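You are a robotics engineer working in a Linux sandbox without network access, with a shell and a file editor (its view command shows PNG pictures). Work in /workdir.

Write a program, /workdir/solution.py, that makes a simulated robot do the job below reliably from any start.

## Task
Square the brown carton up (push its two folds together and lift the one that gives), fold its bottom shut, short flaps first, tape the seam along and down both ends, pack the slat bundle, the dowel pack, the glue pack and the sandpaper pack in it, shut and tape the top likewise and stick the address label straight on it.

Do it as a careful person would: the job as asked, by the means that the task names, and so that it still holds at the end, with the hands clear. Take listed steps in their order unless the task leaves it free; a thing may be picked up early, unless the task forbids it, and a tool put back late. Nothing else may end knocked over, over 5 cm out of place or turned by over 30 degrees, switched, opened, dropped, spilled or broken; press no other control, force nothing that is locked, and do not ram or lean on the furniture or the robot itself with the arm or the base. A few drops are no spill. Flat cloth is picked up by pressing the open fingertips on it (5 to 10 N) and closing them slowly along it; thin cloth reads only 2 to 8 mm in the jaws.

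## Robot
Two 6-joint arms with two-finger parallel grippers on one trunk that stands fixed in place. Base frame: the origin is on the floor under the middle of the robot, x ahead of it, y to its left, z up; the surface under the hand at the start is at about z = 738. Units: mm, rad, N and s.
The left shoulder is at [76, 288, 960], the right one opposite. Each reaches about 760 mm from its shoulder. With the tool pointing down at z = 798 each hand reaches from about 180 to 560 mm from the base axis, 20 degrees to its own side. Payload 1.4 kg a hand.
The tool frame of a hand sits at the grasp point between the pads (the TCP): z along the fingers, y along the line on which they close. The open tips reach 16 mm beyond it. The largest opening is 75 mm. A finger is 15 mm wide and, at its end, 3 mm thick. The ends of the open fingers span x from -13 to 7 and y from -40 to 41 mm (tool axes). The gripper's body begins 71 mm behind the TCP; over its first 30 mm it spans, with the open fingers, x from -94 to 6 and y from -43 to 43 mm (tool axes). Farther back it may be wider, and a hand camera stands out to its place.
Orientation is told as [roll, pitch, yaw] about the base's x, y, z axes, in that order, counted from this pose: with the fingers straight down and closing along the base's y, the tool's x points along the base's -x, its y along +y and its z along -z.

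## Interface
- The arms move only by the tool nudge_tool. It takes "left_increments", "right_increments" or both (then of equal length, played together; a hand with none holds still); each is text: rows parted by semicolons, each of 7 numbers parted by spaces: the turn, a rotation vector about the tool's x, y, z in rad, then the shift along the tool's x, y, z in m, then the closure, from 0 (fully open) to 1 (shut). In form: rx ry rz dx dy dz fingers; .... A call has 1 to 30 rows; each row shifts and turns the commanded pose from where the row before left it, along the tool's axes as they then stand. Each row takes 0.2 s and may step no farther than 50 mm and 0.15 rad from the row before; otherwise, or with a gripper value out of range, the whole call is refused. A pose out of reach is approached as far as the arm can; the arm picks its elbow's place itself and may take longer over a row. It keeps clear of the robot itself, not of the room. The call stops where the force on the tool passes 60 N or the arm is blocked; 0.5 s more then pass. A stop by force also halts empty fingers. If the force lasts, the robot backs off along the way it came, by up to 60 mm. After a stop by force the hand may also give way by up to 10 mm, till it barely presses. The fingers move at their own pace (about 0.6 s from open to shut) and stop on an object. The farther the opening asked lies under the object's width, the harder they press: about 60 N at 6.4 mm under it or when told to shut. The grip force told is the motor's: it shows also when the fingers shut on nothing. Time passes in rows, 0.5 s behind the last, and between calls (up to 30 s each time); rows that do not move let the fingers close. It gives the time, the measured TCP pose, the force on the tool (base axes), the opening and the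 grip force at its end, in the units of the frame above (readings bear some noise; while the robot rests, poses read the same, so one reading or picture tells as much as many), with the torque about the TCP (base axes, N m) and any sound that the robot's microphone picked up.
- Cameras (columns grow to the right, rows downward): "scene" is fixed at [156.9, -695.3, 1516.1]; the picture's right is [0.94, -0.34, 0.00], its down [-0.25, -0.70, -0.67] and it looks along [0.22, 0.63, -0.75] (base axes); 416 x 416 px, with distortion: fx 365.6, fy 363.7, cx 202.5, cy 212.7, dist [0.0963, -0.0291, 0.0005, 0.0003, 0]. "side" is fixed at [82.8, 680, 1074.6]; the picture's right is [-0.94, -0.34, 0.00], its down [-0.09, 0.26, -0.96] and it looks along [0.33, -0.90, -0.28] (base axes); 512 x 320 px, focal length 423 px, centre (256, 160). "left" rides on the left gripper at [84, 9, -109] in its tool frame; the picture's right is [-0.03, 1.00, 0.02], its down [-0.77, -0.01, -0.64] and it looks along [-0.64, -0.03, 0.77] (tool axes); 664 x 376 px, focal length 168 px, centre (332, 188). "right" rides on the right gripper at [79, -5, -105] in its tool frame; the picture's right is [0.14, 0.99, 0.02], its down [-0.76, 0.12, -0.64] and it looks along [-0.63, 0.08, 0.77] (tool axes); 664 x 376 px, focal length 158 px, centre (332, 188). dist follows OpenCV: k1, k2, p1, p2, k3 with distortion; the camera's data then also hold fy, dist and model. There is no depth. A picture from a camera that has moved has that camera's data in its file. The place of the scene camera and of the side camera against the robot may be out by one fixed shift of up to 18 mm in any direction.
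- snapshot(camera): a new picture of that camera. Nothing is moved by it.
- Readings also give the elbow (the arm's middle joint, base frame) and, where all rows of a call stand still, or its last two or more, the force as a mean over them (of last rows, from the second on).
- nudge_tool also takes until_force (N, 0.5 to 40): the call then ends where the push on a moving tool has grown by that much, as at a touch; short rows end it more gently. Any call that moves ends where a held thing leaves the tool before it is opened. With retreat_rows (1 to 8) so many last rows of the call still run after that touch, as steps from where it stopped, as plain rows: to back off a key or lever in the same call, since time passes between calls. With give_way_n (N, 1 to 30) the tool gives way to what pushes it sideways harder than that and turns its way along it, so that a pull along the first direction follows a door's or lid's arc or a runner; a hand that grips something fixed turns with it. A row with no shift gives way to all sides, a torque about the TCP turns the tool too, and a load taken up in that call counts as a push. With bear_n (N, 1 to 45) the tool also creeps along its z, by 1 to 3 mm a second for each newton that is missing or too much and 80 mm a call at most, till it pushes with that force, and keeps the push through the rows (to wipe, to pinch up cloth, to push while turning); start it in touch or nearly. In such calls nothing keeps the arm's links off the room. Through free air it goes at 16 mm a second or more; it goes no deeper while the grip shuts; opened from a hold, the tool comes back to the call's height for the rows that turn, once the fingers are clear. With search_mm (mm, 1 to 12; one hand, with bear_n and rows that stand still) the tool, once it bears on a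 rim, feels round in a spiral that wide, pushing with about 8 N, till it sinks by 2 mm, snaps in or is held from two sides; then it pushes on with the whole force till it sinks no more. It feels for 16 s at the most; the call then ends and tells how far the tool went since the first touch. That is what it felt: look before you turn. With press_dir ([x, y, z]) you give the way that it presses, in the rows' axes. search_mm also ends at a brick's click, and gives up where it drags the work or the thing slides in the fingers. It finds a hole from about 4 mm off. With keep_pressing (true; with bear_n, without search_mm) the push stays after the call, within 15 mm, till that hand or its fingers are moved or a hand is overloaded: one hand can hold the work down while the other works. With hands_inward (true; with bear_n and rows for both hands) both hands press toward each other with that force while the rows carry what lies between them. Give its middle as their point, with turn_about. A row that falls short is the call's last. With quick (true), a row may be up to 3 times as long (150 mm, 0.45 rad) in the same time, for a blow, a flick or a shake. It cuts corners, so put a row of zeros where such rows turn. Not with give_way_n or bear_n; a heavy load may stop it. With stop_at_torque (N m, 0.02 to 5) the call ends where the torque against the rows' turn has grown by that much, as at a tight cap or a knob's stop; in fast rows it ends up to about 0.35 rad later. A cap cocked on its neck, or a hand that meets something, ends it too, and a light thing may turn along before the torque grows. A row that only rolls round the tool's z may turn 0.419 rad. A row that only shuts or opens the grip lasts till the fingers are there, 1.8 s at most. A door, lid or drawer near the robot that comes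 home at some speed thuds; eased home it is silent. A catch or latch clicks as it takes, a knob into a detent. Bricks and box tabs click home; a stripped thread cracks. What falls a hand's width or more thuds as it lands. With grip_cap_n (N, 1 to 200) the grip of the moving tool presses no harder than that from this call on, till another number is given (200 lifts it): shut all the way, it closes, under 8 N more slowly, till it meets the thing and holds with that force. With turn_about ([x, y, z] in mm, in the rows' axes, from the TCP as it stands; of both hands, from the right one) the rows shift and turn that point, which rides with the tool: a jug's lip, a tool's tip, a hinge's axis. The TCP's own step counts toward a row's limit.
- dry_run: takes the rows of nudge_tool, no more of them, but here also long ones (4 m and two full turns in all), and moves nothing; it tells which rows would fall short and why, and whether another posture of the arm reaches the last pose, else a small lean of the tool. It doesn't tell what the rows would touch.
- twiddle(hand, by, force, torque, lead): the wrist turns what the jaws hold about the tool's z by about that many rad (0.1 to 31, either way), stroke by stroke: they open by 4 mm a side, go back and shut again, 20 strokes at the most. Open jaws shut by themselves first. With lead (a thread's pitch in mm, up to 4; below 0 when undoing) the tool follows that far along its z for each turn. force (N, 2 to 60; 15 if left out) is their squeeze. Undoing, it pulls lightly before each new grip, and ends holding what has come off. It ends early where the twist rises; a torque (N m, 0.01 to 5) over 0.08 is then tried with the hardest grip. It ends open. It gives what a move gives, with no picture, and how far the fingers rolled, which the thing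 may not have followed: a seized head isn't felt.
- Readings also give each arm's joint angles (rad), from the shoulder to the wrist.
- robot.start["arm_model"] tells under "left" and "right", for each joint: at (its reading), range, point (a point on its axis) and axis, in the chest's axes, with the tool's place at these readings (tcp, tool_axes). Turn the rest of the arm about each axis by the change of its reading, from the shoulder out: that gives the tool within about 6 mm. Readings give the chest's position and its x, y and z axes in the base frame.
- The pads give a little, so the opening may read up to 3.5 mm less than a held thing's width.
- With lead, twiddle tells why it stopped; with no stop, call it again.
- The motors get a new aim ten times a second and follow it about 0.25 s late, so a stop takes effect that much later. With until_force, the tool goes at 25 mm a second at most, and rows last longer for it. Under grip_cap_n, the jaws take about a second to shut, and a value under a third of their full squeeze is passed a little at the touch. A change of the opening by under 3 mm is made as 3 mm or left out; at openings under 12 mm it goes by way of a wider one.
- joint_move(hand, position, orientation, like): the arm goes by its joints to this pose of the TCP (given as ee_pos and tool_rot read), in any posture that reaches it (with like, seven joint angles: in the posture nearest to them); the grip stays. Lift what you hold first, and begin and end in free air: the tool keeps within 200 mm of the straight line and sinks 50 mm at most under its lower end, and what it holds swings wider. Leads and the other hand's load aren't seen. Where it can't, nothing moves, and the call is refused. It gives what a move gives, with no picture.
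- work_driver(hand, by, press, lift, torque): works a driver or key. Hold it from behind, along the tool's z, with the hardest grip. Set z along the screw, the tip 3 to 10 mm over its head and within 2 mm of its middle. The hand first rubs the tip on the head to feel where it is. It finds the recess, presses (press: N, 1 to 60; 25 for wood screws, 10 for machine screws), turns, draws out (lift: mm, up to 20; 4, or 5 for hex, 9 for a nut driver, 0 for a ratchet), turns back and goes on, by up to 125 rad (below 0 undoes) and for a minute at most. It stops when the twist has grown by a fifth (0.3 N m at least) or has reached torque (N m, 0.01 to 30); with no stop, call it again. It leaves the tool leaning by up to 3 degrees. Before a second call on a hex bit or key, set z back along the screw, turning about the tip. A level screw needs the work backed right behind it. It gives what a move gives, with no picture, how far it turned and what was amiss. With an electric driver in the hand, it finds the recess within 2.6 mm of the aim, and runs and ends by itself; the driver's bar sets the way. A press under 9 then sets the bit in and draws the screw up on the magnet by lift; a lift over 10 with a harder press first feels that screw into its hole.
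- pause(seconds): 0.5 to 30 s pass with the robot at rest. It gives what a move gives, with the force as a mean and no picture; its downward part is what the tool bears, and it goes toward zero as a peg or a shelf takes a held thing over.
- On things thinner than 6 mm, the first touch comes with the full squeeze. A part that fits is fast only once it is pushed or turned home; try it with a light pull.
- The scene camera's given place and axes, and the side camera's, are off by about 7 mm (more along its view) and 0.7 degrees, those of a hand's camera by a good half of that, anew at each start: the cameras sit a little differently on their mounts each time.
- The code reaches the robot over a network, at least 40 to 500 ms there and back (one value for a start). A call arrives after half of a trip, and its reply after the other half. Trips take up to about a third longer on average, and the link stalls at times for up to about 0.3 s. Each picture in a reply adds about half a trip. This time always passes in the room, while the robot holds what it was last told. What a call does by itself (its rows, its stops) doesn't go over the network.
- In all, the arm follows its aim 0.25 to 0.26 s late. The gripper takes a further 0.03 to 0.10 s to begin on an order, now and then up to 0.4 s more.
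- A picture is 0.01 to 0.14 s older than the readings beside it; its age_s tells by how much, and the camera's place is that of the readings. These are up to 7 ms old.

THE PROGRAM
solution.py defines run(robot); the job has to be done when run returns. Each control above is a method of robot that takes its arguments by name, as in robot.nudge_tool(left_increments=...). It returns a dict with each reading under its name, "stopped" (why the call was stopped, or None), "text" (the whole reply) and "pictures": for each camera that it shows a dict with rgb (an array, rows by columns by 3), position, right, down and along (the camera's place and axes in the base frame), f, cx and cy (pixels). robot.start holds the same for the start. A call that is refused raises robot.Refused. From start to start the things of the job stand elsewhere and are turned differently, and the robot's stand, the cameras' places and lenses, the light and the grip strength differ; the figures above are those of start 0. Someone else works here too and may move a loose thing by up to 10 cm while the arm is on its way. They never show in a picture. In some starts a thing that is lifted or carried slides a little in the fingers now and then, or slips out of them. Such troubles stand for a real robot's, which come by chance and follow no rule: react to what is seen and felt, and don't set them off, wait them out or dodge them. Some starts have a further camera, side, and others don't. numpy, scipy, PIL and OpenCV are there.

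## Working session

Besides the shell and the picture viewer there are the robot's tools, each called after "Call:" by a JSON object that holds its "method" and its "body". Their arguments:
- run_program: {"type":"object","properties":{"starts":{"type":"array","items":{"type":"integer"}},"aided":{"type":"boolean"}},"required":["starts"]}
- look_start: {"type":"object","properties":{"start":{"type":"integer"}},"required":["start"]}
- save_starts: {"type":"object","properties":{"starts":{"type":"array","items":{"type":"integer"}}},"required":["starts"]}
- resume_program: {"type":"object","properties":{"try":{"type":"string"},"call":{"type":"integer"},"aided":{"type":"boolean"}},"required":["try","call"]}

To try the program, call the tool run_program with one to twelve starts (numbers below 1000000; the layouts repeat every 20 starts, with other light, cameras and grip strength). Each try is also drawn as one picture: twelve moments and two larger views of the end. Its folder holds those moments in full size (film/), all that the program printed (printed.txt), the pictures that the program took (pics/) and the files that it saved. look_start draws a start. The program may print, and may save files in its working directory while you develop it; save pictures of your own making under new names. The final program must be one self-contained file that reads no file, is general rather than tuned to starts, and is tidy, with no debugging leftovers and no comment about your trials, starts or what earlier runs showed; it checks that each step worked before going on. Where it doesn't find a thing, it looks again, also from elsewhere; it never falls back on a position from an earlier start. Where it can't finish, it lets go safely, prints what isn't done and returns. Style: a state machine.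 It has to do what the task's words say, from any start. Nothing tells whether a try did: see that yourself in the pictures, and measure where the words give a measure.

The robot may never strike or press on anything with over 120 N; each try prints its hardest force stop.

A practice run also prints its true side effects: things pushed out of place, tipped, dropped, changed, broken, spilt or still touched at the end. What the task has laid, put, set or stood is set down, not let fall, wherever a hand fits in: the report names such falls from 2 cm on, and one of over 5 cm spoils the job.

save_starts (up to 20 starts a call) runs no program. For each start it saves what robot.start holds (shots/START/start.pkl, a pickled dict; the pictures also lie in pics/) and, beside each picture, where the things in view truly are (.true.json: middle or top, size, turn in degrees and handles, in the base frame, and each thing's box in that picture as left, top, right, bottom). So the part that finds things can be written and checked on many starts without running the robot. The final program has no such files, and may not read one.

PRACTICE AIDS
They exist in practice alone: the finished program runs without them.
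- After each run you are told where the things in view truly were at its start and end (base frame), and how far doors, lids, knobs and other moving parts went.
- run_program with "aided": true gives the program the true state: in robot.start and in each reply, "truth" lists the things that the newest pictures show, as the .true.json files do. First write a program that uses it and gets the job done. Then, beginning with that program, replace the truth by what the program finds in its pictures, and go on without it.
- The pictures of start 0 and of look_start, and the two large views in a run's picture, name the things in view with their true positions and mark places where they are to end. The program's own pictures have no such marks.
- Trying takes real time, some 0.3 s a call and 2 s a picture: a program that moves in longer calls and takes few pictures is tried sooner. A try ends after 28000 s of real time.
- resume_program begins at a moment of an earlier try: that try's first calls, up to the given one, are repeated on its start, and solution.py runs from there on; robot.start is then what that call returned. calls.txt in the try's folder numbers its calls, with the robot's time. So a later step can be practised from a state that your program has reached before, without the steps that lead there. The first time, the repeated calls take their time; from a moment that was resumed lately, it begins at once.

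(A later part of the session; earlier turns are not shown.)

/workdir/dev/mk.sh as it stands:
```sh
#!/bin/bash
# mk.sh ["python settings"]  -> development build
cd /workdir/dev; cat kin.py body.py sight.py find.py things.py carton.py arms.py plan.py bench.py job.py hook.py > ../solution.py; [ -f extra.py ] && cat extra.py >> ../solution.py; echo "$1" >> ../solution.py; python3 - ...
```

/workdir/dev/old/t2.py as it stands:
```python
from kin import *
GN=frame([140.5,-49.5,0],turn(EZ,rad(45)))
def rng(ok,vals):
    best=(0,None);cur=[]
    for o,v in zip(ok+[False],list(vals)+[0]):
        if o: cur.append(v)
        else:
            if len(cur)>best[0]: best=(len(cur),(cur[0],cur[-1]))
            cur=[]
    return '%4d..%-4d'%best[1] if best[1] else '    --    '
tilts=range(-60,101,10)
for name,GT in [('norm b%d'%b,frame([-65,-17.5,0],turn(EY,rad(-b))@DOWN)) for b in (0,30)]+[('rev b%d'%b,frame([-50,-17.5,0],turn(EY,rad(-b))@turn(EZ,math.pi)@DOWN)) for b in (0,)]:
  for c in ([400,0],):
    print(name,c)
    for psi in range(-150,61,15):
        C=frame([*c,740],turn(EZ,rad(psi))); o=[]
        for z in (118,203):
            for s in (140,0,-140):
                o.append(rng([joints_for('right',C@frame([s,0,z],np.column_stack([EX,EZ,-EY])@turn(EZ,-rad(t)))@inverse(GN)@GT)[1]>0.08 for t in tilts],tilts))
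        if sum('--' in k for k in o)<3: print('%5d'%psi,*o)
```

```bash
cd /workdir/dev; cat carton.py hook.py fake.py t2.py
```

```text
# ---------------------------------------------------------------- the carton
SQUARE = math.pi / 2
REACH_OF_WALL, HINGE_HEIGHT, FLAP, TOP = (122.0, 87.0), (46.5, 50.5), 86.0, 52.5


class Carton(NamedTuple):
    """Its x runs along the seam and its z toward the end in work. That end points up, or sideways at a square pitch.

    The sides are numbered round z from +x, so 0 and 2 bear the short flaps. A flap's angle grows as it is folded in."""
    x: float
    y: float
    floor: float
    yaw: float
    pitch: float = 0.0
    shear: float = 0.0
    flap0: float = 0.0
    flap1: float = 0.0
    flap2: float = 0.0
    flap3: float = 0.0
    other_flaps: float = 0.0

    def angle(self, side):
        return self[6 + side]

    def folded(self, sides, angle):
        return self._replace(**{f"flap{side}": angle for side in sides})

    def moved(self, place):
        return self._replace(x=place[..., 0, 3], y=place[..., 1, 3], yaw=yaw_of(place))

    def place(self):
        return placed(self.x, self.y, self.floor, self.yaw)

    def pose(self):
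        height = ((REACH_OF_WALL[1] * np.cos(self.shear) + 2) * np.abs(np.sin(self.pitch))
                  + (TOP + (FLAP - 2) * np.cos(self.other_flaps)) * np.cos(self.pitch))
        return placed(self.x, self.y, self.floor + height, self.yaw) @ about(0, self.pitch)

    def hinge(self, side, angle=0.0):
        """The pose of a flap at this angle: x out of its outer face, z from the middle of the hinge to its edge."""
        reach, height = REACH_OF_WALL[side % 2], HINGE_HEIGHT[side % 2]
        wall = (placed(reach * np.sin(self.shear), reach * np.cos(self.shear), height, SQUARE) if side % 2
                else placed(reach, 0, height, -self.shear))
        return self.pose() @ about(2, math.pi * (side // 2)) @ wall @ about(1, -angle)

    def boxes(self, without=()):
        boxes = []
        for side in range(4):
            hinge, width, height = self.hinge(side), REACH_OF_WALL[1 - side % 2], HINGE_HEIGHT[side % 2]
            flap = vec(2, width - 4, FLAP / 2)
            boxes += [(hinge @ placed(0, 0, -height), vec(2, width, height)),
                      (hinge @ placed(0, 0, -2 * height) @ about(1, self.other_flaps) @ placed(0, 0, -FLAP / 2), flap)]
            if side not in without:
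                boxes.append((hinge @ about(1, -self.angle(side)) @ placed(0, 0, FLAP / 2), flap))
        return boxes

    def leeway(self, reach):
        """How far each of its values may be off, if its place may be off by reach mm."""
        shear = 0.02 if self.other_flaps else min(reach / 90, 0.4) if self.pitch else 0.06
        return vec(reach, reach, 1.5, reach / 200, 0, shear, *[0.03 if self.pitch else 0.14] * 4, 0)

    def fit(self, views, reach, tries):
        """The carton near this one that fits the views best, and how well. With tries, its place and flaps are searched for."""
        rng, shape = np.random.default_rng(0), CARTON_SHAPE
        best = lambda rows: Carton(*rows[np.argmax(shape.evidence(rows, views, 3.0)[0] + 2 * np.eye(len(rows))[0])])._replace(floor=self.floor)
        starts = self + self.leeway(reach) * rng.normal(size=(tries, len(self))) * (np.arange(len(self)) < 6)
        if self.pitch and not self.other_flaps:
            starts[::2, 5] = np.radians(rng.uniform(0, 88, len(starts[::2])))
        carton = best([shape.settle(self, self.leeway(10), views)] + [shape.settle(start, self.leeway(40), views, (9, 6, 3.5, 2)) for start in starts])
        for side in (1, 3, 0, 2) if tries and not self.pitch else ():
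            if side % 2 or max(carton.flap1, carton.flap3) < rad(15):
                carton = best([carton] + [carton.folded([side], rad(angle)) for angle in range(-12, 95 if side % 2 else 115, 6)])
        carton = Carton(*shape.settle(carton, self.leeway(10), views, (1.7, 1)))
        return carton._replace(floor=self.floor), shape.evidence([carton], views)[1][0]


def carton_panels(rows):
    poses, halves = zip(*Carton(*rows.T).boxes())
    return np.stack(poses, 1), np.tile(halves, (len(rows), 1, 1))


CARTON_SHAPE = Shape(carton_panels, Carton(0, 0, 0, 0), (0.6, 5.6, -6.2), 16, True)

# ================= development harness
import pickle, time, traceback, sys, os
np.set_printoptions(precision=0, suppress=True, linewidth=200, floatmode='fixed', formatter={'float':lambda v:'%.0f'%v})
_out=open('out.txt','w')
def LOG(*a): _out.write(' '.join(map(str,a))+'\n'); _out.flush()
def show(c): return 'C(%.0f %.0f y%.0f p%.0f s%.0f|%.0f %.0f %.0f %.0f)'%(c.x,c.y,*np.degrees(c[3:10]))
def xyy(T): return '(%.0f %.0f y%.0f)'%(T[0,3],T[1,3],np.degrees(yaw_of(T)))
def dsc(R): z=R[:3,2]; return 'az%.0f tilt%.0f cam%s'%(np.degrees(math.atan2(z[1],z[0])),np.degrees(math.acos(np.clip(-z[2],-1,1))),R[:3,0]*10)
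class Proxy:
    def __init__(s,r): s.r=r; s.n=0; s.start=r.start; s.Refused=r.Refused; s.truth={}; s.fresh={}; s.t=0
    def take(s,r):
        s.n+=1; s.t=r.get('time',s.t); return r
    def snapshot(s,**k):
        r=s.take(s.r.snapshot(**k)); t={t['name'].replace('brown carton ',''):t for t in r.get('truth') or []}; s.truth.update(t); s.fresh.update(t); return r
    def nudge_tool(s,**k):
        r=s.take(s.r.nudge_tool(**k)); s.fresh={}
        extra=[l for l in r['text'].split('\n') if l and not l.startswith(('stops so','time','left_','right_','chest')) and 'joints allow' not in l]
        if extra: LOG('   >>',s.n,*[e[:150] for e in extra])
        return r
    def pause(s,**k): s.fresh={}; return s.take(s.r.pause(**k))
def true_carton(t,prior,top):
    A=[];B=[]; a=[v for v in (t.get('left wall',{}).get('now'),t.get('right wall',{}).get('now'),180-t['back wall']['now'] if 'back wall' in t else None) if v is not None]
    if not a: return None
    s,c=math.sin(rad(a[0])),math.cos(rad(a[0])); W=dict(front=(87*s,87*c,50.5),back=(-87*s,-87*c,50.5),left=(0,122,46.5),right=(0,-122,46.5))
    for n,(px,py,h) in W.items():
        for e,sg in(('top',1),('bottom',-1)):
            k='%s %s flap'%(n,e)
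            if k in t: A.append([px,py,sg*h]); B.append(t[k]['pivot'])
        k=n+' wall' if n!='front' else 'brown carton'
        if k in t: A.append([px,py,0]); B.append(t[k]['centre'])
    A=np.array(A,float);B=np.array(B,float)
    if len(A)<3 or np.linalg.svd(A-A.mean(0))[1][1]<20: return None
    R=Rotation.align_vectors(B-B.mean(0),A-A.mean(0))[0].as_matrix(); p=B.mean(0)-R@A.mean(0)
    top=top and R[2,2]>-.7; z=R[:,2]*(1 if top else -1); x=R[:,1]; lying=abs(z[2])<.7
    x=x*np.sign(np.cross(z,x)[2] if lying else x[:2]@(math.cos(prior.yaw),math.sin(prior.yaw))); M=np.column_stack([x,np.cross(z,x),z]).T@R
    b=M@(*W['back'][:2],0); fl=list(prior[6:10]); miss=[]
    for n,w in W.items():
        d=M@(*w[:2],0); side=(0 if d[0]>0 else 2) if n in('left','right') else (1 if d[1]>0 else 3); k='%s %s flap'%(n,'top' if top else 'bottom')
        if k in t: fl[side]=rad(t[k]['now'])
        else: miss.append(side)
    tilt=np.degrees(max(abs(x[2]),abs(z[2]) if lying else math.acos(min(z[2],1))))
    other=[round(v['now']) for k,v in t.items() if ('bottom' if top else 'top')+' flap' in k and abs(v['now']-90*top)>6]
    return Carton(p[0],p[1],prior.floor,math.atan2(x[1],x[0]),SQUARE*lying,math.atan(b[0]/b[1]),*fl,SQUARE*top),miss,('TILT %.0f '%tilt if tilt>4 else '')+('other %s'%other if other else '')
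class Dev(Job):
    looks=[]
    def truth(s):
        r=s.arms.robot; return true_carton(r.fresh,s.carton,bool(s.carton.other_flaps))
    def see_carton(s,views,*a,**k):
        r=s.arms.robot; who=sys._getframe(1).f_code.co_name; prior=s.carton
        if FAKE: return True
        t=s.truth()
        if t is None and r.truth: r.snapshot(camera='scene'); t=s.truth()
        if SAVE: Dev.looks.append(dict(call=r.n,who=who,state=s.state,prior=tuple(prior),truth=t and tuple(t[0]),miss=t and t[1],note=t and t[2],views=[dict(v.__dict__,image=cv2.imencode('.png',np.uint8(np.exp(v.image)-7.5))[1],free=np.packbits(v.free)) for v in views]))
        if TRUE_CARTON:
            ok=t is not None
            if ok: s.carton=t[0]
            LOG('  ',r.n,who,show(s.carton),*(t[1:] if ok else ['NONE']))
        else:
            ok=Job.see_carton(s,views,*a,**k); LOG('  ',r.n,who,ok,show(s.carton),*([show(t[0]),t[2]] if t else []))
        return ok
    def see_thing(s,thing,views,reach):
        if FAKE: return True
        b=thing.pose; ok=Job.see_thing(s,thing,views,reach); t=s.arms.robot.fresh.get({'tape gun':'red tape gun','label':'address label'}.get(thing.name,thing.name))
        if SAVE: Dev.looks.append(dict(call=s.arms.robot.n,who='thing',name=thing.name,prior=b,half=thing.half,truth=t,views=[dict(v.__dict__,image=cv2.imencode('.png',np.uint8(np.exp(v.image)-7.5))[1],free=np.packbits(v.free)) for v in views]))
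        LOG('  ',s.arms.robot.n,'see',thing.name[:5],len(views),ok,xyy(thing.pose),'d%.0f'%apart(b,thing.pose),*(['err',np.r_[thing.pose[:2,3]-t['centre'][:2],np.degrees(wrap(yaw_of(thing.pose)-rad(t['yaw']),SQUARE))]] if t else []),NOTE.pop()); return ok
    def plan(s,options,scenes,purpose):
        t=time.process_time(); ways=Job.plan(s,options,scenes,purpose)
        LOG('  ',s.arms.robot.n,'plan',purpose,'%.0f'%LAST[0],*['%s %s'%(h[0],dsc(options[h].poses[w,1])) for h,w in ways.items()]); return ways
    def choose_places(s):
        f=FAKE and '/tmp/fake/%d/places.pkl'%s.arms.robot.r.layout
        if f and os.path.exists(f): s.places=pickle.load(open(f,'rb')); return s.clear_space
        r=Job.choose_places(s)
        if f: pickle.dump(s.places,open(f,'wb'))
        return r
    def take_stock(s,views):
        if not FAKE:
            try: Job.take_stock(s,views)
            finally: Dev.looks.append(dict(call=s.arms.robot.n,who='survey',truth=dict(s.arms.robot.truth),floor=s.floor,table=s.table,views=[dict(v.__dict__,image=cv2.imencode('.png',np.uint8(np.exp(v.image)-7.5))[1],free=np.packbits(v.free)) for v in views]))
            T=s.arms.robot.truth; LOG('   found',*['%s %.0f/%.2f'%(n[:4],np.linalg.norm(t.pose[:2,3]-T[k]['centre'][:2]),t.clarity) for n,t in s.things.items() for k in [{'tape gun':'red tape gun','label':'address label'}.get(n,n)] if k in T],'floor err %.1f'%(s.floor+11.5-T['slat bundle']['centre'][2]) if T else ''); return
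        s.table,th=pickle.load(open('/workdir/dev/found.pkl','rb'))[s.arms.robot.r.layout]; s.floor=s.table[2,3]+50
        for n,(p,h) in th.items(): k=s.things[n]=Thing(n); k.pose,k.half=p,h
        s.carton=Carton(0,0,s.floor,0,SQUARE,rad(88)).moved(s.things.pop('flat carton').pose)
def why(hand,T,boxes,opening=0,carried=NO_BALLS,other=None):
    q,m=joints_for(hand,T); b=arm_balls(hand,q,opening,carried); g=np.array([gap_to_box(b,*x)[0] for x in boxes]); i,j=np.unravel_index(g.argmin(),g.shape)
    LOG('     why',hand,T[:3,3],dsc(T),'q',np.round(q,2).tolist(),'m %.2f self %.0f box %d ball %d gap %.0f'%(m,gap_to_self(hand,b)[0],i,j-len(carried),g.min()),'' if other is None else 'other %.0f'%gap_between(b,other)[0])
_moves=open('moves.txt','w'); _play=Arms.play; FLOOR=[0]
def play(s,tracks,**k):
    try: _play(s,tracks,**k)
    finally: _moves.write('%d '%s.robot.n+' | '.join('%s %s e%s F%s w%.0f'%(h[0],s.tip(h)-FLOOR[0]*EZ,s.tip(h)-apply(s.aimed[h],TIP),vec(*s.reading[h+'_force']),s.width(h)) for h in HANDS if h in tracks or np.linalg.norm(s.reading[h+'_force'])>4)+'\n'); _moves.flush()
Arms.play=play
_route=Arms.route
def route(s,h,g,b,alone=False):
    p=_route(s,h,g,b,alone)
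    if not p:
        for T in (s.aimed[h],g): why(h,T,b,s.width(h),s.carried[h],s.balls(OTHER[h]))
    return p
Arms.route=route
NOTE=[]; LAST=[0]; _choose=choose
def choose(*a):
    r=_choose(*a); LAST[0]=r[0]; return r
def dump(job):
    d=dict(job.__dict__); d['arms']={k:v for k,v in job.arms.__dict__.items() if k not in('robot','look')}; d['things']={n:t.__dict__ for n,t in job.things.items()}; d['packed']=[t.name for t in job.packed]; d['carton']=job.carton and tuple(job.carton); d['held']={}; d['views']=[]
    return pickle.dumps(d)
def PEEK(job,*cams):
    if FAKE: return
    r=job.arms.robot
    for c in cams or ('scene',):
        try: r.snapshot(camera=c)
        except r.Refused: r.snapshot(camera='scene')
    t=job.truth(); LOG('     peek',r.n,*([show(t[0]),t[2]] if t else []),*[job.arms.tip(h)-(0,0,job.floor) for h in HANDS],*([{k:v for k,v in r.fresh.get('address label',{}).items() if k not in('name','box','size')}] if 'label' in job.state else []))
def run(robot):
    global FAKE
    FAKE=type(robot).__name__=='Fake'; r=Proxy(robot); states={}; Dev.looks=[]
    if RESUME:
        d=pickle.loads(pickle.load(open(RESUME[0]+'/states.pkl','rb'))[RESUME[1]]); r.start=d['arms']['reading']; job=Dev(r); a=job.arms; a.__dict__.update(d.pop('arms')); job.__dict__.update(d); r.n=RESUME[1]
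        job.things={n:Thing(n) for n in d['things']}
        for n,t in job.things.items(): t.__dict__.update(d['things'][n])
        job.packed=[job.things[n] for n in d['packed']]; job.carton=Carton(*d['carton']); state=getattr(job,RESUME[2] or job.state)
        if FAKE: robot.T=dict(a.command); robot.start.update(a.reading)
    else: job=Dev(r); state=job.survey
    if FAKE: robot.job=job; job.arms.look=lambda h:type('V',(),dict(pose=job.arms.pose(h)@CAMERA,hand=h))
    troubles={}; count={}
    try:
        while state:
            FLOOR[0]=job.floor; n=job.state=state.__name__; states.setdefault(r.n,dump(job)); count[n]=count.get(n,0)+1
            LOG('==',n,'call',r.n,'t %.0f cpu %.0f'%(r.t,time.process_time()))
            if n==STOP[0] and job.strips>=STOP[1] or count[n]>(30 if n=="stand_up" else 16): LOG('STOP',n); break
            try:
                state=state()
                if n=='choose_places': LOG('   floor %.1f'%job.floor,show(job.carton),*[k+xyy(T) for k,T in job.places.items()])
            except Trouble as e:
                LOG('TROUBLE',r.n,n,e,'%.0f'%LAST[0],[f.name for f in traceback.extract_tb(e.__traceback__)[2:]]); troubles[n]=troubles.get(n,0)+(.4 if "has moved" in str(e) else 1)
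                if job.carton: PEEK(job)
                if troubles[n]>=TROUBLES: break
                try:
                    job.let_go()
                    if job.carton: job.inspect()
                except Trouble as e: LOG('TROUBLE2',r.n,e,[f.name for f in traceback.extract_tb(e.__traceback__)[1:]])
        else: LOG('DONE')
    except Exception: LOG('CRASH',traceback.format_exc()[-900:])
    pickle.dump(states,open('states.pkl','wb'))
    if SAVE and not FAKE: pickle.dump(Dev.looks,open('looks.pkl','wb'))
RESUME=None; STOP=('',0); TROUBLES=2; TRUE_CARTON=True; SAVE=True
"""kinematic stand-in: fake.py LAYOUT...  -> /tmp/fake/N/out.txt"""
import os; os.environ['OMP_NUM_THREADS']=os.environ['OPENBLAS_NUM_THREADS']='1'
import sys,pickle,importlib.util
sys.path.insert(0,'/workdir/dev')
from kin import *
from multiprocessing import Pool
class Fake:
    class Refused(Exception): pass
    def __init__(s,i):
        s.layout=i; s.start=pickle.load(open(f'/workdir/shots/{i}/start.pkl','rb')); s.start.pop('pictures')
        s.T={h:frame(s.start[h+'_ee_pos'],Rotation.from_euler('xyz',s.start[h+'_tool_rot']).as_matrix()@DOWN) for h in HANDS}
    def rep(s,text=''):
        r=dict(s.start); r['text']=text
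        for h in HANDS:
            q=joints_for(h,s.T[h])[0]; w,c=s.job.arms.weight[h]
            if w: q=q-jacobian(h,q-jacobian(h,q,c)[2]*w/JOINT_STIFFNESS,c)[2]*w/JOINT_STIFFNESS
            T=tool_pose(h,q); r[h+'_ee_pos']=list(T[:3,3]); r[h+'_tool_rot']=list(Rotation.from_matrix(T[:3,:3]@DOWN).as_euler('xyz')); r[h+'_joint angles']=list(np.insert(q,2,0))
        return r
    def nudge_tool(s,**k):
        text=''; f=sys._getframe(); L={}
        while f: L[f.f_code.co_name]=f.f_locals; f=f.f_back
        for h in HANDS:
            for row in (k.get(h+'_increments') or '').split(';'):
                if row:
                    v=np.array(row.split(),float); s.T[h]=s.T[h]@frame(v[3:6]*1000,from_rotvec(v[:3])); q,m=joints_for(h,s.T[h])
                    assert np.linalg.norm(v[3:6])<.05 and np.linalg.norm(v[:3])<.15 and 0<=v[6]<=1
                    if m<.025: text='!! limit %s %s'%(h,np.round(q,2).tolist())
                    if 'grip' in L: s.start[h+'_gripper_width']=max(75*(1-v[6]),s.job.width_of(L['pick']['thing']) if 'pick' in L else 2.6 if 'pinch' in L else 0)
        r=s.rep(text)
        if 'raise_to' in L: r.update({k:v for k,v in s.last.items() if k.startswith('left')})
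        s.last=r; return r
    def pause(s,seconds): return s.rep()
def one(i):
    d='/tmp/fake/%d'%i; os.makedirs(d,exist_ok=True); os.chdir(d); cv2.setNumThreads(1)
    sp=importlib.util.spec_from_file_location('sol','/workdir/solution.py'); m=importlib.util.module_from_spec(sp); sp.loader.exec_module(m); m.TROUBLES=1
    lean=m.leaning; m.leaning=lambda h,T,*a,**k:T if sys._getframe(2).f_code.co_name=='raise_to' else lean(h,T,*a,**k)
    m.run(Fake(i)); t=open('out.txt').read(); L=t.split('\n')
    print(i,[l for l in L if l.startswith('==')][-1],'lim',t.count('!!'),[l.strip()[-110:] for l in L[-7:] if l.strip(' ~^')] if 'CRASH' in t else L[-2][:170],flush=True)
if __name__=='__main__': Pool(2,maxtasksperchild=1).map(one,[int(a) for a in sys.argv[1:]] or range(20),1)
"""fit from the real priors (kick: extra displacement)"""
from cd import *
from multiprocessing import Pool
USE=['052_start0','055_start1','056_start20']+[r for r in RUNS if r[:3]=='057' or r>'059']
def one(a):
    r,kick,reach,tries,pp=a; P.update(pp); cv2.setNumThreads(1); rng=np.random.default_rng(0); out=[]
    for i,l in enumerate(carton_looks(r)):
        ins=l['who']=='inspect'
        if 'TILT' in l['note'] or kick and (not ins or i%3): continue
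        t=Carton(*l['truth']); g=Carton(*l['prior']); g=g._replace(floor=g.floor+3*(r<'058')); vs=views(l); a=rng.uniform(0,7)
        g=g._replace(x=g.x+kick*np.cos(a),y=g.y+kick*np.sin(a),yaw=g.yaw+kick/200*rng.uniform(-1,1)); t0=time.process_time()
        if P.get('flap'):
            if not ins or t.pitch: continue
            s=rng.choice((1,3) if max(t.flap1,t.flap3)>.26 else (0,2)); g=g.folded([s],t.angle(s)+rad(28 if t.angle(s)<1.1 else -35))
        c,q=g.fit(vs,reach,tries if ins else 0); d=np.array(c)-t; d[3]=wrap(d[3],math.pi); d[[6+k for k in l['miss']]]=0
        if max(t.flap1,t.flap3)>.3: d[[6,8]]=0
        if l['state']=='tape' and not ins: d[6:10]=0
        out.append((ins,t.pitch>0,np.hypot(*d[:2]),abs(np.degrees(d[3])),abs(np.degrees(d[5])),np.abs(np.degrees(d[6:10])).max(),q,time.process_time()-t0))
        if (out[-1][2]>8 or out[-1][4]>4 or out[-1][5]>10 or q<.35) and not(r=='059_start26' and 190<l['call']<310): print('  ',r[:3],r[9:],l['call'],l['who'][:2],show(c),show(t),'q%.2f'%q,'prior off %.0f'%apart(g.place(),t.place()),flush=True)
    return out
def test(kick,reach,tries,**pp):
    with Pool(2) as p: R=np.array(sum(p.map(one,[(r,kick,reach,tries,pp) for r in USE],1),[]))
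    for w in(1,0):
        S=R[R[:,0]==w]
        if len(S): print(['gl','in'][w],' '.join('%s %.1f/%.1f'%(n,*np.percentile(S[:,k],(50,90))) for n,k in(('xy',2),('yaw',3),('sh',4),('fl',5))),'bad %d/%d'%((S[:,2]>8).sum(),len(S)),'q %.2f/%.2f'%tuple(np.percentile(S[:,6],(5,50))),'%.2fs'%S[:,7].mean())
if __name__=='__main__':
    test(0,30,10); test(0,30,10,flap=1)
```

```bash
cd /workdir/dev; cat find.py things.py; sed -n 95,162p kin.py; cat lk.py tp.py
```

```text
# ---------------------------------------------------------------- fitting shapes made of boxes to pictures
def first_hit(eye, rays, poses, halves):
    """How many of its own lengths each ray goes before it meets a box."""
    start = np.einsum("ba,bac->bc", eye - poses[:, :3, 3], poses[:, :3, :3])[:, None]
    slowness = 1 / (rays @ poses[:, :3, :3] + 1e-9)
    middle, span = -start * slowness, halves[:, None] * np.abs(slowness)
    near, far = (middle - span).max(-1), (middle + span).min(-1)
    return np.where((near < far) & (far > 0), near, np.inf).min(0)


def edge_points(halves, spacing):
    """Points along the edges of boxes: the box, the edge's axis and the place in half sizes."""
    rows = np.array([(box, axis, *np.roll(((2 * k + 1) / n - 1, u, v), axis))
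                     for (box, axis), n in np.ndenumerate(np.int32(2 * halves / spacing + 0.5))
                     for k in range(n) for u in (-1, 1) for v in (-1, 1)])
    return rows[:, 0].astype(int), rows[:, 1].astype(int), rows[:, 2:]


OFFSETS = np.arange(-16, 17)
VIEW_PLAY = 2.0                         # mm by which a view may be out of place


def bell(shifts, width):
    return np.exp(-0.5 * ((OFFSETS - np.reshape(shifts, (-1, 1))) / width) ** 2) / (math.sqrt(2 * math.pi) * width)


class Trace(NamedTuple):
    """The pieces of a shape's edges that a view shows, and the odds that each lies so many paces across its way."""
    pieces: np.ndarray
    across: np.ndarray = np.zeros((0, 3))
    weight: np.ndarray = np.zeros(0)
    odds: np.ndarray = np.zeros((0, len(OFFSETS)))


class Shape:
    """Boxes whose poses and half sizes follow from rows of values. Its tint sets it off from what lies behind it."""

    def __init__(self, boxes, example, tint, spacing, inner_edges):
        self.boxes, self.tint, self.spacing, self.inner_edges = boxes, np.float32(tint), spacing, inner_edges
        self.box, self.axis, self.place = edge_points(boxes(np.array([example]))[1][0], spacing)

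    def build(self, rows):
        """For each row, the boxes' poses and half sizes and the middles of the pieces of their edges."""
        poses, halves = self.boxes(np.array(rows))
        own = poses[:, self.box]
        return poses, halves, np.einsum("npab,npb->npa", own[..., :3, :3], self.place * halves[:, self.box]) + own[..., :3, 3]

    def trace(self, view, poses, halves, points, pace):
        eye = view.pose[:3, 3]
        hit = lambda places: first_hit(eye, places - eye, poses, halves)
        ways = poses[self.box, :3, self.axis]
        distance = np.linalg.norm(points - eye, axis=1, keepdims=True)
        across = np.cross((points - eye) / distance, ways)
        weight = np.linalg.norm(across, axis=1, keepdims=True)
        across /= weight
        pieces = np.flatnonzero(view.shows(view.project(points)))
        pieces = pieces[hit(points[pieces]) > 0.998]
        rim = sum(s * np.isfinite(hit(points[pieces] + 4 * s * across[pieces])) for s in (1, -1))
        if not self.inner_edges:
            outer = (rim != 0) & np.isinf(hit(points[pieces] - rim[:, None] * across[pieces]))
            pieces, rim = pieces[outer], rim[outer]
        if not len(pieces):
            return Trace(pieces)
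        points, ways, distance, across, weight = (a[pieces] for a in (points, ways, distance, across, weight))
        middle, sights, rim = view.project(points)[:, None], (points - eye) / distance, rim[:, None]
        along, aside = (view.project(points + way)[:, None] - middle for way in (ways, across))
        pixels = middle + np.float32(pace * np.arange(-18, 19))[:, None] * aside
        colours = sum(view.colours(pixels + k * self.spacing / 4.6 * along) for k in range(-2, 3)) / 5
        grey, tint = colours.mean(-1), colours @ self.tint
        edge = (np.tanh(4 * np.abs(grey[:, 3:-1] - grey[:, 1:-3]))
                + np.tanh(rim * (tint[:, 4:] + tint[:, 3:-1] - tint[:, 1:-3] - tint[:, :-4]))).clip(0) ** 2
        missing = np.where(rim, 0.2, 0.6)
        # Pieces that lie over one another in the picture share their weight.
        overlap = ((1 - np.abs(across @ sights.T) * distance / 9).clip(0) * (across @ across.T) ** 8
                   * (1 - cdist(sights, sights) * distance / (self.spacing * weight + 1)).clip(0))
        return Trace(pieces, across, weight[:, 0] / overlap.sum(1), missing + (1 - missing) * edge / (edge.mean(1, keepdims=True) + 0.01))

    def evidence(self, rows, views, slack=2.5):
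        """How strongly the views speak for each row, with edges that may be off by slack mm: in all, and for each piece seen."""
        pace, totals = slack / 2, []
        for parts in zip(*self.build(rows)):
            traces = [self.trace(view, *parts, pace) for view in views]
            totals.append(np.sum([(t.weight @ np.log(t.odds @ bell(0, 2)[0]), t.weight.sum()) for t in traces], 0))
        total, seen = np.transpose(totals)
        return total, total / (seen + 8)

    def settle(self, values, spread, views, paces=(3, 1.7, 1)):
        """Draws the edges onto those in the views, and gives the values that do so."""
        count = len(values)
        values, spread, x = np.array(values), np.array(spread), np.zeros(count + 3 * len(views))
        for pace in paces:
            poses, halves, points = self.build(values + spread * (x[:count] + 0.01 * np.eye(count + 1, count, -1)))
            traces = [self.trace(view, poses[0], halves[0], points[0], pace) for view in views]
            slopes = np.vstack([np.c_[np.einsum("kpa,pa->pk", points[1:, t.pieces] - points[0, t.pieces], t.across) / 0.01,
                                      np.kron(own, VIEW_PLAY * t.across)] for t, own in zip(traces, np.eye(len(views)))]) / pace
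            odds, weight, first = np.vstack([t.odds for t in traces]), 0.4 * np.hstack([t.weight for t in traces]), x.copy()
            for width in np.geomspace(3.5, 1.6, 10):
                shifts = slopes @ (x - first)
                shares, misses = (odds - 0.1) * bell(shifts, width), (OFFSETS - shifts[:, None]) / width
                total = shares.sum(1) + 0.1
                pull = (shares * misses).sum(1) / total
                firmness = np.clip(1 + pull ** 2 - ((shares * misses ** 2).sum(1) + 0.1) / total, 0.25, 1)
                x += np.linalg.solve(slopes.T * (weight * firmness) @ slopes / width ** 2 + np.eye(len(x)), slopes.T @ (weight * pull) / width - x)
        return values + spread * x[:count]


MAP_STEP = 4.0
MAP = np.stack(np.meshgrid(np.arange(-160, 1040, MAP_STEP), np.arange(-880, 800, MAP_STEP), [0.0], indexing="ij"), -1)[:, :, 0]


def colour_map(views, height):
    """The colours on a level plane, mostly from the views that look down most steeply, and where any view sees it."""
    total, weights, points = 0.0, 0.0, MAP + (0, 0, height)
    for view in views:
        pixels = view.project(points)
        weight = view.shows(pixels) * ((view.pose[2, 3] - height) ** 2 / ((points - view.pose[:3, 3]) ** 2).sum(-1)) ** 4
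        total, weights = total + weight[..., None] * view.colours(pixels), weights + weight
    return np.float32(total / (weights[..., None] + 1e-12)), weights > 1e-5


def covered(points, boxes, margin=0.0):
    """Which points lie over or under one of these upright boxes."""
    inside = np.zeros(points.shape[:-1], bool)
    for pose, half in boxes:
        inside |= (np.abs((points - pose[:3, 3]) @ pose[:3, :2]) < half[:2] + margin).all(-1)
    return inside


def spots(boxes, image, valid, allowed, yaws):
    """Where (x, y, yaw) the plan of some boxes stands out from what lies round it, and by how much; the best first."""
    size = int(max(np.linalg.norm(np.abs(pose[:2, 3]) + half[:2]) for pose, half in boxes) / MAP_STEP) + 8
    patch = MAP[:2 * size + 1, :2 * size + 1] - MAP[size, size]
    layers, scores = np.float32(np.dstack([image * valid, image * image * valid, valid])), []
    for yaw in yaws:
        turned, parts = [(about(2, yaw) @ pose, half) for pose, half in boxes], []
        for kernel in (covered(patch, turned, -2), covered(patch, turned, 20) & ~covered(patch, turned, 4)):
            first, second, share = cv2.split(cv2.filter2D(layers, -1, np.float32(kernel / kernel.sum()), borderType=cv2.BORDER_CONSTANT))
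            share = np.maximum(share, 1e-3)
            parts.append((first / share, np.sqrt(np.abs(second / share - (first / share) ** 2)), share))
        (inside, uneven, inside_share), (ring, _, ring_share) = parts
        scores.append(np.where(allowed & (inside_share > 0.5) & (ring_share > 0.3), (inside - ring - 0.5 * uneven) * inside_share, -1))
    score, best = np.max(scores, 0), np.argmax(scores, 0)
    least = max(0.5 * score.max(), 0.03)
    while score.max() > least:
        at = np.unravel_index(score.argmax(), score.shape)
        yield (*MAP[at][:2], yaws[best[at]], score[at])
        score[np.linalg.norm(MAP - MAP[at], axis=-1) < 45] = -1


# ---------------------------------------------------------------- the table and the things on it
TABLE_HALF = vec(372, 675, 50)
PACKS = ("slat bundle", "sandpaper pack", "glue pack", "dowel pack")
KINDS = {  # half sizes, the share by which they vary, and the colours (red, green, blue) that set it off
    "tape gun": ((153, 62, 29), 0, (1, -0.5, -0.5)),
    "flat carton": ((205, 135.5, 5.5), 0, (0.7, 0.9, -1)),
    "label": ((57, 38, 38), 0, (0.3, 0.3, 0)),
    "leaflet": ((30, 210, 1), 0, (0, 0.5, 0.5)),
    "dowel pack": ((42, 23.5, 16), 0.04, (-2, 2, 0)),
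    "sandpaper pack": ((49.5, 25.5, 12), 0.04, (1, 0.2, -1)),
    "slat bundle": ((100, 22.5, 11.5), 0.01, (-0.4, 0.2, 1)),
    "glue pack": ((54.5, 20, 17), 0.04, (-0.8, -0.2, 1.6)),
}
GUN_HANDLE = (placed(-91, -17.5, 0), vec(60, 11, 15))
LEAFLET = (placed(65, 0, 131) @ about(1, rad(35.5)), vec(2, 210, 163))
LABEL = (placed(0, 0, 38), vec(57, 38, 0.2))
FEEDER = (placed(27, 0, 0), vec(59, 60, 37))
LOOKS = {"tape gun": [GUN_HANDLE] + [(placed(35, 9, 0, rad(30 * k)), vec(52.5, 14.2, 24)) for k in range(6)],
         "leaflet": [LEAFLET], "label": [LABEL]}
BULK = {"tape gun": [GUN_HANDLE, (placed(35, 9, 0), vec(50, 50, 29)), (placed(112, -28, 0, rad(-30)), vec(48, 22, 29))],
        "leaflet": [(placed(90, 0, 0), vec(120, 235, 3)), LEAFLET], "label": [(placed(14, 0, 0), vec(71, 60, 39))]}


def find_table(views, height):
    """The table as a box. Its edges are lines at its height on which the views agree."""
    slopes, count = 0.0, 1.0
    for view in views:
        pixels = view.project(MAP + (0, 0, height))
        seen = cv2.erode(np.uint8(view.shows(pixels)), np.ones((7, 7)))[..., None, None]
        slopes, count = slopes + seen * np.stack(np.gradient(cv2.GaussianBlur(view.colours(pixels), (0, 0), 1.5), axis=(0, 1)), -1), count + seen

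    def best_place(yaw):
        axes = about(2, yaw)[:2, :2]
        steep = np.linalg.norm(slopes.reshape(-1, 3, 2) @ axes, axis=1)
        votes, places = np.maximum(steep - 2 * steep[:, ::-1], 0) / (steep.sum(1, keepdims=True) + 0.02), MAP[..., :2].reshape(-1, 2) @ axes
        score, middle = 0.0, []
        for axis, middles in enumerate((np.arange(380, 720, 4), np.arange(-300, 200, 4))):
            counts, bins = np.histogram(places[:, axis], 600, (-1200, 1200), weights=votes[:, axis])
            lines = np.convolve(counts, (-1, -1, -1, -1, 0, 1, 2, 2, 2, 1, 0, -1, -1, -1, -1), "same")
            both = sum(np.interp(middles + s * TABLE_HALF[axis], bins[1:] - 2, lines) for s in (1, -1))
            score, middle = score + both.max(), middle + [middles[both.argmax()]]
        return score, *(axes @ middle), height, yaw

    guesses = [place[1:] for place in sorted(map(best_place, np.radians(range(-45, 46))))[-12:]]
    top = Shape(lambda rows: (placed(*rows.T)[:, None], np.tile(TABLE_HALF * (1, 1, 0.01), (len(rows), 1, 1))), guesses[0], (0, 0, 0), 40, False)
    rows = [top.settle(guess, (15, 15, 0, 0.02), views, (5, 2.5)) for guess in guesses]
    return placed(*rows[top.evidence(rows, views, 6.0)[0].argmax()]) @ placed(0, 0, -TABLE_HALF[2])


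class Thing:
    """Something that stands on the table; its pose is that of its middle. The label's is half way up its feeder."""

    def __init__(self, name):
        self.name, self.half, self.tint = name, vec(*KINDS[name][0]), vec(*KINDS[name][2])
        self.pose, self.clarity = None, 0.0

    def boxes(self, pose=None):
        pose = self.pose if pose is None else pose
        return [Solid(pose @ part, half) for part, half in BULK.get(self.name, [(np.eye(4), self.half)])]

    def looks(self, rows):
        """Its boxes for rows of x, y, the table's height, yaw and scale."""
        poses = placed(rows[:, 0], rows[:, 1], rows[:, 2] + rows[:, 4] * self.half[2], rows[:, 3])[:, None]
        parts, halves = map(np.array, zip(*LOOKS.get(self.name, [(np.eye(4), self.half)])))
        return poses @ parts, rows[:, None, 4:] * halves

    def fit(self, views, height, x, y, yaw):
        """Fits its shape near a place, and at first sight its size too; gives its pose, half sizes and how well it fits."""
        size, guess = self.half.max(), (x, y, height, yaw, 1)
        shape = Shape(self.looks, guess, 2 * self.tint, 10 if size < 200 else 16, self.name in PACKS)
        spread = 8 + size / 12, 8 + size / 12, 1.5, 0.03 + 10 / size, 0 if self.clarity else KINDS[self.name][1]
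        values = shape.settle(guess, spread, views, (4.5, 3, 2, 1.4, 1))
        x, y, _, yaw, scale = values
        return placed(x, y, height + scale * self.half[2], yaw), scale * self.half, shape.evidence([values], views, 3.0)[1][0]

    def search(self, views, table, others, allowed, yaws):
        """Looks for it on a map of the table and fits its shape where it may be."""
        height = table[2, 3] + TABLE_HALF[2]
        colours, seen = colour_map(views, height + self.half[2] * (2 if self.name == "label" else 1.3))
        valid = seen & covered(MAP, [(table, TABLE_HALF)], -4) & ~covered(MAP, others, 8)
        plan = {"tape gun": LOOKS["tape gun"], "leaflet": BULK["leaflet"][:1]}.get(self.name, [(np.eye(4), self.half)])
        found = []
        for *place, contrast in itertools.islice(spots(plan, colours @ self.tint, valid, allowed, yaws), 5):
            pose, _, fit = self.fit(views, height, *place)
            if not covered(pose[:3, 3], others):
                found.append((fit * contrast, *pose[:2, 3], yaw_of(pose)))
        return self.fit(views, height, *max(found)[1:]) if found else (None, self.half, 0.0)
    return np.linalg.norm(A[:3, 3] - B[:3, 3]) + 120 * np.linalg.norm(to_rotvec(A[:3, :3].T @ B[:3, :3]))


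def wrap(angle, period=2 * math.pi):
    return (angle + period / 2) % period - period / 2


# ---------------------------------------------------------------- arm kinematics
UPPER_ARM, FOREARM, FOREARM_BEND, WRIST_LINK = 264.0, 252.24, 0.2402, 73.9
WRIST_IN_TOOL = vec(-44.0, 0.0, -166.4)
JOINT_LOW = vec(-2.583, -1.536, 0.035, -1.536, 0.035, -2.059)
JOINT_HIGH = vec(3.019, 2.059, 3.054, 1.536, 3.107, 2.059)
MIRROR = np.diag([1.0, -1.0, 1.0, 1.0])


def arm_points(hand, q):
    """Shoulder, elbow and the two wrist joints."""
    out = vec(math.cos(q[0]), -SIDE[hand] * math.sin(q[0]), 0)
    points = [vec(60, 300 * SIDE[hand], 960) + 20 * out]
    for length, lean in ((UPPER_ARM, q[1]), (FOREARM, q[1] + q[2] - FOREARM_BEND), (WRIST_LINK, q[1] + q[2] + q[3])):
        points.append(points[-1] + length * (math.sin(lean) * out + math.cos(lean) * EZ))
    return np.array(points)


def tool_pose(hand, q):
    R = turn(EZ, q[0]) @ turn(EY, q[1] + q[2] + q[3]) @ turn(EX, q[4] - math.pi / 2) @ turn(EZ, q[5])
    T = frame(arm_points("right", q)[3] - R @ WRIST_IN_TOOL, R)
    return MIRROR @ T @ MIRROR if hand == "left" else T


def joints_for(hand, T):
    """Joint angles for tool poses, and the room (rad) left to the nearest limit; below 0 is out of reach."""
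    T = MIRROR @ T @ MIRROR if hand == "left" else np.asarray(T)
    w = T[..., :3, :3] @ WRIST_IN_TOOL + T[..., :3, 3] - (60, -300, 960)
    q1 = np.arctan2(w[..., 1], w[..., 0])
    c, s = np.cos(q1)[..., None], np.sin(q1)[..., None]
    out, across = c * T[..., 0, :3] + s * T[..., 1, :3], c * T[..., 1, :3] - s * T[..., 0, :3]
    lean = np.arctan2(out[..., 2], T[..., 2, 2]) % (2 * math.pi)
    q5 = np.arccos(np.clip(across[..., 2], -1, 1))
    q6 = np.arctan2(across[..., 0], across[..., 1])
    r = np.hypot(w[..., 0], w[..., 1]) - 20 - WRIST_LINK * np.sin(lean)
    z = w[..., 2] - WRIST_LINK * np.cos(lean)
    cos_bend = (r * r + z * z - UPPER_ARM ** 2 - FOREARM ** 2) / (2 * UPPER_ARM * FOREARM)
    bend = np.arccos(np.clip(cos_bend, -1, 1))
    q2 = np.arctan2(r, z) - np.arctan2(FOREARM * np.sin(bend), UPPER_ARM + FOREARM * np.cos(bend))
    q3 = bend + FOREARM_BEND
    q = np.stack([q1, q2, q3, lean - q2 - q3, q5, q6], -1)
    return q, np.minimum(2.0 * (0.99 - cos_bend), np.minimum(q - JOINT_LOW, JOINT_HIGH - q).min(-1))


JOINT_STIFFNESS = vec(80, 80, 80, 10, 10, 10)       # N m / rad


def jacobian(hand, q, point):
    """How a point of the tool (m) and the tool's turn (rad) follow the joints."""
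    T = tool_pose(hand, q)
    J = np.zeros((6, 6))
    for j in range(6):
        Tj = tool_pose(hand, q + 1e-5 * np.eye(6)[j])
        W = (Tj[:3, :3] @ T[:3, :3].T) / 1e-5
        J[:, j] = [*((apply(Tj, point) - apply(T, point)) / 1e-2), W[2, 1], W[0, 2], W[1, 0]]
    return J


def leaning(hand, T, force, point=(0, 0, 0), torque=(0, 0, 0)):
    """The command with which the soft arm stands at T while it exerts a force at a point of the tool."""
    q = joints_for(hand, T)[0]
    return tool_pose(hand, q + jacobian(hand, q, point).T @ np.r_[force, torque] / JOINT_STIFFNESS)
"""looks loader: L=looks('051_start0'); views(l); crop(); sheet()"""
from dbg import *
import glob
def looks(run): return pickle.load(open('/workdir/runs/%s/looks.pkl'%run,'rb'))
def views(l):
    out=[]
    for d in l['views']:
        v=View.__new__(View); v.__dict__.update(d); v.image=np.log(np.float32(cv2.imdecode(d['image'],1))+8); v.free=np.unpackbits(d['free']).reshape(v.image.shape[:2]); out.append(v)
    return out
def stack(boxes): return np.array([b[0] for b in boxes]),np.array([b[1] for b in boxes])
def crop(v,c,r,sets=(),n=330,text=''):
    c=np.asarray(c,float); eye=v.pose[:3,3]; R=aim(c-eye,EZ); g=np.linspace(-r,r,n); X,Y=np.meshgrid(g,g); px=v.project(c+X[...,None]*R[:,1]-Y[...,None]*R[:,0])
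    im=np.ascontiguousarray(np.uint8(255*(np.clip(np.exp(v.colours(px))-8,0,255)/255*(.5+.5*v.shows(px))[...,None])**.8))
    for boxes,col in sets:
        poses,halves=stack(boxes)
        b,_,u=edge_points(halves,r/20); P=np.einsum('nab,nb->na',poses[b,:3,:3],halves[b]*u)+poses[b,:3,3]; P=P[first_hit(eye,P-eye,poses,halves)>.998]
        d=(P-eye)@R; d=d[d[:,2]>1]; d=d[:,:2]/d[:,2:]*np.linalg.norm(c-eye)/r*(n-1)/2
        for a,bb in d[np.abs(d).max(1)<n/2-1]: im[int(n/2-a),int(n/2+bb)]=col
    cv2.putText(im,text,(3,14),0,.45,(255,255,0),1); return im
def raw(v,w=500): return cv2.resize(np.uint8((np.exp(v.image)-7.9)*(.6+.4*v.free[...,None])),(w,w*376//664),interpolation=cv2.INTER_AREA)
def sheet(ims,cols=4):
    ims=list(ims); ims+=[0*ims[0]]*(-len(ims)%cols); cv2.imwrite('/workdir/pics/z.png',np.vstack([np.hstack(ims[i:i+cols]) for i in range(0,len(ims),cols)])[...,::-1])
"""tp.py RUN call... : top and both end walls of the shut carton, unrolled"""
from lk import *
def unrolled(vs,c):
    T=top_of(c); s,y=np.meshgrid(np.arange(-225,225.),np.arange(-92,92.))
    P=apply(T,np.stack([np.clip(s,-124,124),y,-np.maximum(np.abs(s)-124,0)],-1).reshape(-1,3)).reshape(*s.shape,3); N=np.where((np.abs(s)>124)[...,None],np.sign(s)[...,None]*T[:3,0],T[:3,2])
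    best=np.zeros(s.shape); im=np.zeros((*s.shape,3))
    for v in vs:
        d=v.pose[:3,3]-P; px=v.project(P); w=(d*N).sum(-1)/np.linalg.norm(d,axis=-1)*v.shows(px); im[w>best]=np.exp(v.colours(px))[w>best]-8; best=np.maximum(best,w)
    return np.uint8(255*(im.clip(0,255)/255)**.75)
if __name__=='__main__':
    ims=[]
    for a in sys.argv[1:]:
        if 'start' in a: L=looks(a); continue
        l=[l for l in L if l['call']==int(a) and l['who']=='inspect'][0]; im=unrolled(views(l),Carton(*l['truth'])); cv2.putText(im,a,(3,14),0,.45,(255,255,0),1); ims.append(im)
    sheet(ims,3)
```

```bash
cd /workdir/dev; sed -n 1,75p sight.py; cat cd.py dbg.py; sed -i 's/^USE=/P={}\nUSE=/' t2.py; ./mk.sh; time python3 t2.py 2>&1 | tail -30
```

```text
# ---------------------------------------------------------------- the arms' and cameras' errors
JOINT_FLEX = np.radians([0, 0.05, 0.04, 0.4, 0.95, 0.7])      # per N m of the arm's own weight
ERROR_SPREAD = np.r_[np.radians([0.5, 0.6, 0.5, 2.5, 2, 2.5]), [3] * 3, [0.005] * 3, [1.5] * 3]
MIDDLE_POSTURE = vec(0, 0.42, 2.0, 0.72, 1.57, 0)


def error_modes(hand):
    """Errors of the joints, of the camera's place and turn, and of the arm's foot. They cancel at the tool in mid reach."""
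    modes = np.diag(ERROR_SPREAD)
    modes[12:, :6] = -1000 * jacobian(hand, MIDDLE_POSTURE, (0, 0, 0))[:3] * ERROR_SPREAD[:6]
    return modes


def weight_torques(q):
    def energy(q):
        heights = np.r_[arm_points("right", q)[:, 2], apply(tool_pose("right", q), (-35, 0, -110))[2]]
        return 9.81e-3 * heights @ (0.6, 1.05, 0.675, 0.585, 0.75)
    return (energy(q) - np.array([energy(q + 1e-4 * e) for e in np.eye(6)])) / 1e-4


def sag(q, allowed_for=weight_torques(MIDDLE_POSTURE)):
    """How far the links bend under their weight, unseen by the motors."""
    return JOINT_FLEX * (weight_torques(q) - allowed_for)


class View:
    """A picture from a hand's camera. Its colours are logarithms, so that shade leaves their differences alone."""

    def __init__(self, hand, picture, tool, joints, openings):
        self.hand, self.image, self.f = hand, np.log(np.float32(picture["rgb"]) + 8), picture["f"]
        self.centre = vec(picture["cx"], picture["cy"]) - 0.5
        axes = Rotation.from_matrix(np.column_stack([picture[k] for k in ("right", "down", "along")])).as_matrix()
        self.mount = inverse(tool) @ frame(picture["position"], axes)
        self.joints, self.openings = joints, openings

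    def pose_with(self, errors):
        e = errors[self.hand]
        return frame(e[12:]) @ tool_pose(self.hand, self.joints[self.hand] + e[:6]) @ self.mount @ frame(e[6:9], from_rotvec(e[9:12]))

    def place(self, errors, carried={}):
        """Sets the camera's true pose and marks the pixels that the robot doesn't hide."""
        self.pose = self.pose_with(errors)
        balls = np.vstack([arm_balls(h, self.joints[h] + errors[h][:6], self.openings[h] + 16, carried.get(h, NO_BALLS))[0]
                           + (*errors[h][12:], 0) for h in HANDS])
        rows, columns = self.image.shape[:2]
        rays = self.rays(np.stack(np.meshgrid(np.arange(1.5, columns, 4), np.arange(1.5, rows, 4)), -1))
        rays /= np.linalg.norm(rays, axis=-1, keepdims=True)
        toward = apply(inverse(self.pose), balls[:, :3])
        distance = np.linalg.norm(toward, axis=1)
        radius = balls[:, 3] + 3 + 0.03 * distance
        clear = distance > radius + 25
        hidden = (rays @ toward[clear].T > np.sqrt(distance[clear] ** 2 - radius[clear] ** 2)).any(-1)
        if self.pose[2, 3] > 900 or self.pose[0, 3] > 170:
            plate = first_hit(self.pose[:3, 3], rays.reshape(-1, 3) @ self.pose[:3, :3].T, frame([(0, 0, 825)]), vec((170, 445, 65)))
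            hidden |= np.isfinite(plate).reshape(hidden.shape)
        self.free = cv2.resize(np.uint8(~hidden), (columns, rows), interpolation=cv2.INTER_NEAREST)
        return self

    def rays(self, pixels):
        return np.concatenate([(pixels - self.centre) / self.f, np.ones(pixels.shape[:-1] + (1,))], -1)

    def project(self, points):
        p = (points - self.pose[:3, 3]) @ self.pose[:3, :3]
        return np.float32(p[..., :2] / np.maximum(p[..., 2:], 1.0) * self.f + self.centre)

    def colours(self, pixels):
        return cv2.remap(self.image, pixels, None, cv2.INTER_LINEAR, borderMode=cv2.BORDER_REPLICATE)

    def shows(self, pixels):
        return cv2.remap(self.free, pixels.reshape(-1, *pixels.shape[-2:]), None, cv2.INTER_NEAREST).reshape(pixels.shape[:-1]) > 0


PLAN_STEP, PLAN_CORNER = 1.5, vec(100, -700)
"""carton data: ALL = list of (run, look)"""
from lk import *
RUNS=[os.path.basename(os.path.dirname(f)) for f in sorted(glob.glob('/workdir/runs/*/looks.pkl'))]
def carton_looks(run): return [l for l in looks(run) if l['who'] in('inspect','glance') and l.get('truth')]
if __name__=='__main__':
    print([(r,len(carton_looks(r)),sum(l['who']=='survey' for l in looks(r))) for r in RUNS])
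    rng=np.random.default_rng(1); ims=[]
    for r in ('057_start21','057_start22','057_start4','059_start28','059_start31','059_start26'):
        L=carton_looks(r)
        for k,i in enumerate(rng.choice(len(L),2,replace=False)):
            l=L[i]; c=Carton(*l['truth'])
            for v in views(l)[:2]: ims.append(crop(v,c.pose()[:3,3],260,[],n=220,text=r[9:]+' '+l['who'][:2]+' '+l['state'][:9]))
    sheet(ims,6)
"""load a saved state: job=load(dir,call=None) with a Fake robot"""
import os; os.environ['OMP_NUM_THREADS']=os.environ['OPENBLAS_NUM_THREADS']='1'
import sys; sys.path.insert(0,'/workdir'); sys.path.insert(0,'/workdir/dev'); os.makedirs('/tmp/dbg',exist_ok=True); os.chdir('/tmp/dbg')
import solution as S, fake
from solution import *
S.FAKE=True; S.LOG=print
def load(d,call=None):
    lay=int(re.findall(r'\d+',str(d))[-1])%20
    d='/tmp/fake/%d'%d if isinstance(d,int) else '/workdir/runs/'+d
    st=pickle.load(open(d+'/states.pkl','rb')); d=pickle.loads(st[call or max(st)]); robot=fake.Fake(lay); r=Proxy(robot)
    r.start=d['arms']['reading']; job=Dev(r); a=job.arms; a.__dict__.update(d.pop('arms')); job.__dict__.update(d)
    job.things={n:Thing(n) for n in d['things']}
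    for n,t in job.things.items(): t.__dict__.update(d['things'][n])
    job.packed=[job.things[n] for n in d['packed']]; job.carton=Carton(*d['carton']); robot.T=dict(a.command); robot.start.update(a.reading); robot.job=job
    a.look=lambda h:type('V',(),dict(pose=a.pose(h)@CAMERA,hand=h))
    return job
   052 0 74 in C(317 -78 y-78 p90 s87|2 2 1 0) C(331 -144 y-78 p90 s88|-0 0 0 0) q0.06 prior off 177
   057 4 305 in C(413 -69 y-61 p0 s0|97 -9 26 1) C(410 -69 y-60 p0 s0|73 -7 26 1) q0.68 prior off 92
   059 31 186 in C(370 -2 y-64 p0 s0|-10 -6 21 4) C(369 -1 y-64 p0 s-1|-0 -4 25 0) q0.56 prior off 7
in xy 2.2/4.6 yaw 0.2/0.7 sh 0.4/0.9 fl 1.6/3.3 bad 2/141 q 0.49/0.64 1.14s
gl xy 2.1/4.0 yaw 0.3/0.7 sh 0.5/1.2 fl 1.7/3.7 bad 0/148 q 0.51/0.66 0.07s
   057 4 305 in C(413 -69 y-61 p0 s0|97 -9 27 1) C(410 -69 y-60 p0 s0|73 -7 26 1) q0.68 prior off 92
in xy 1.7/3.4 yaw 0.2/0.7 sh 0.4/0.9 fl 2.0/4.6 bad 0/86 q 0.53/0.66 1.47s
real	2m37.210s
user	5m3.172s
sys	0m0.611s
```

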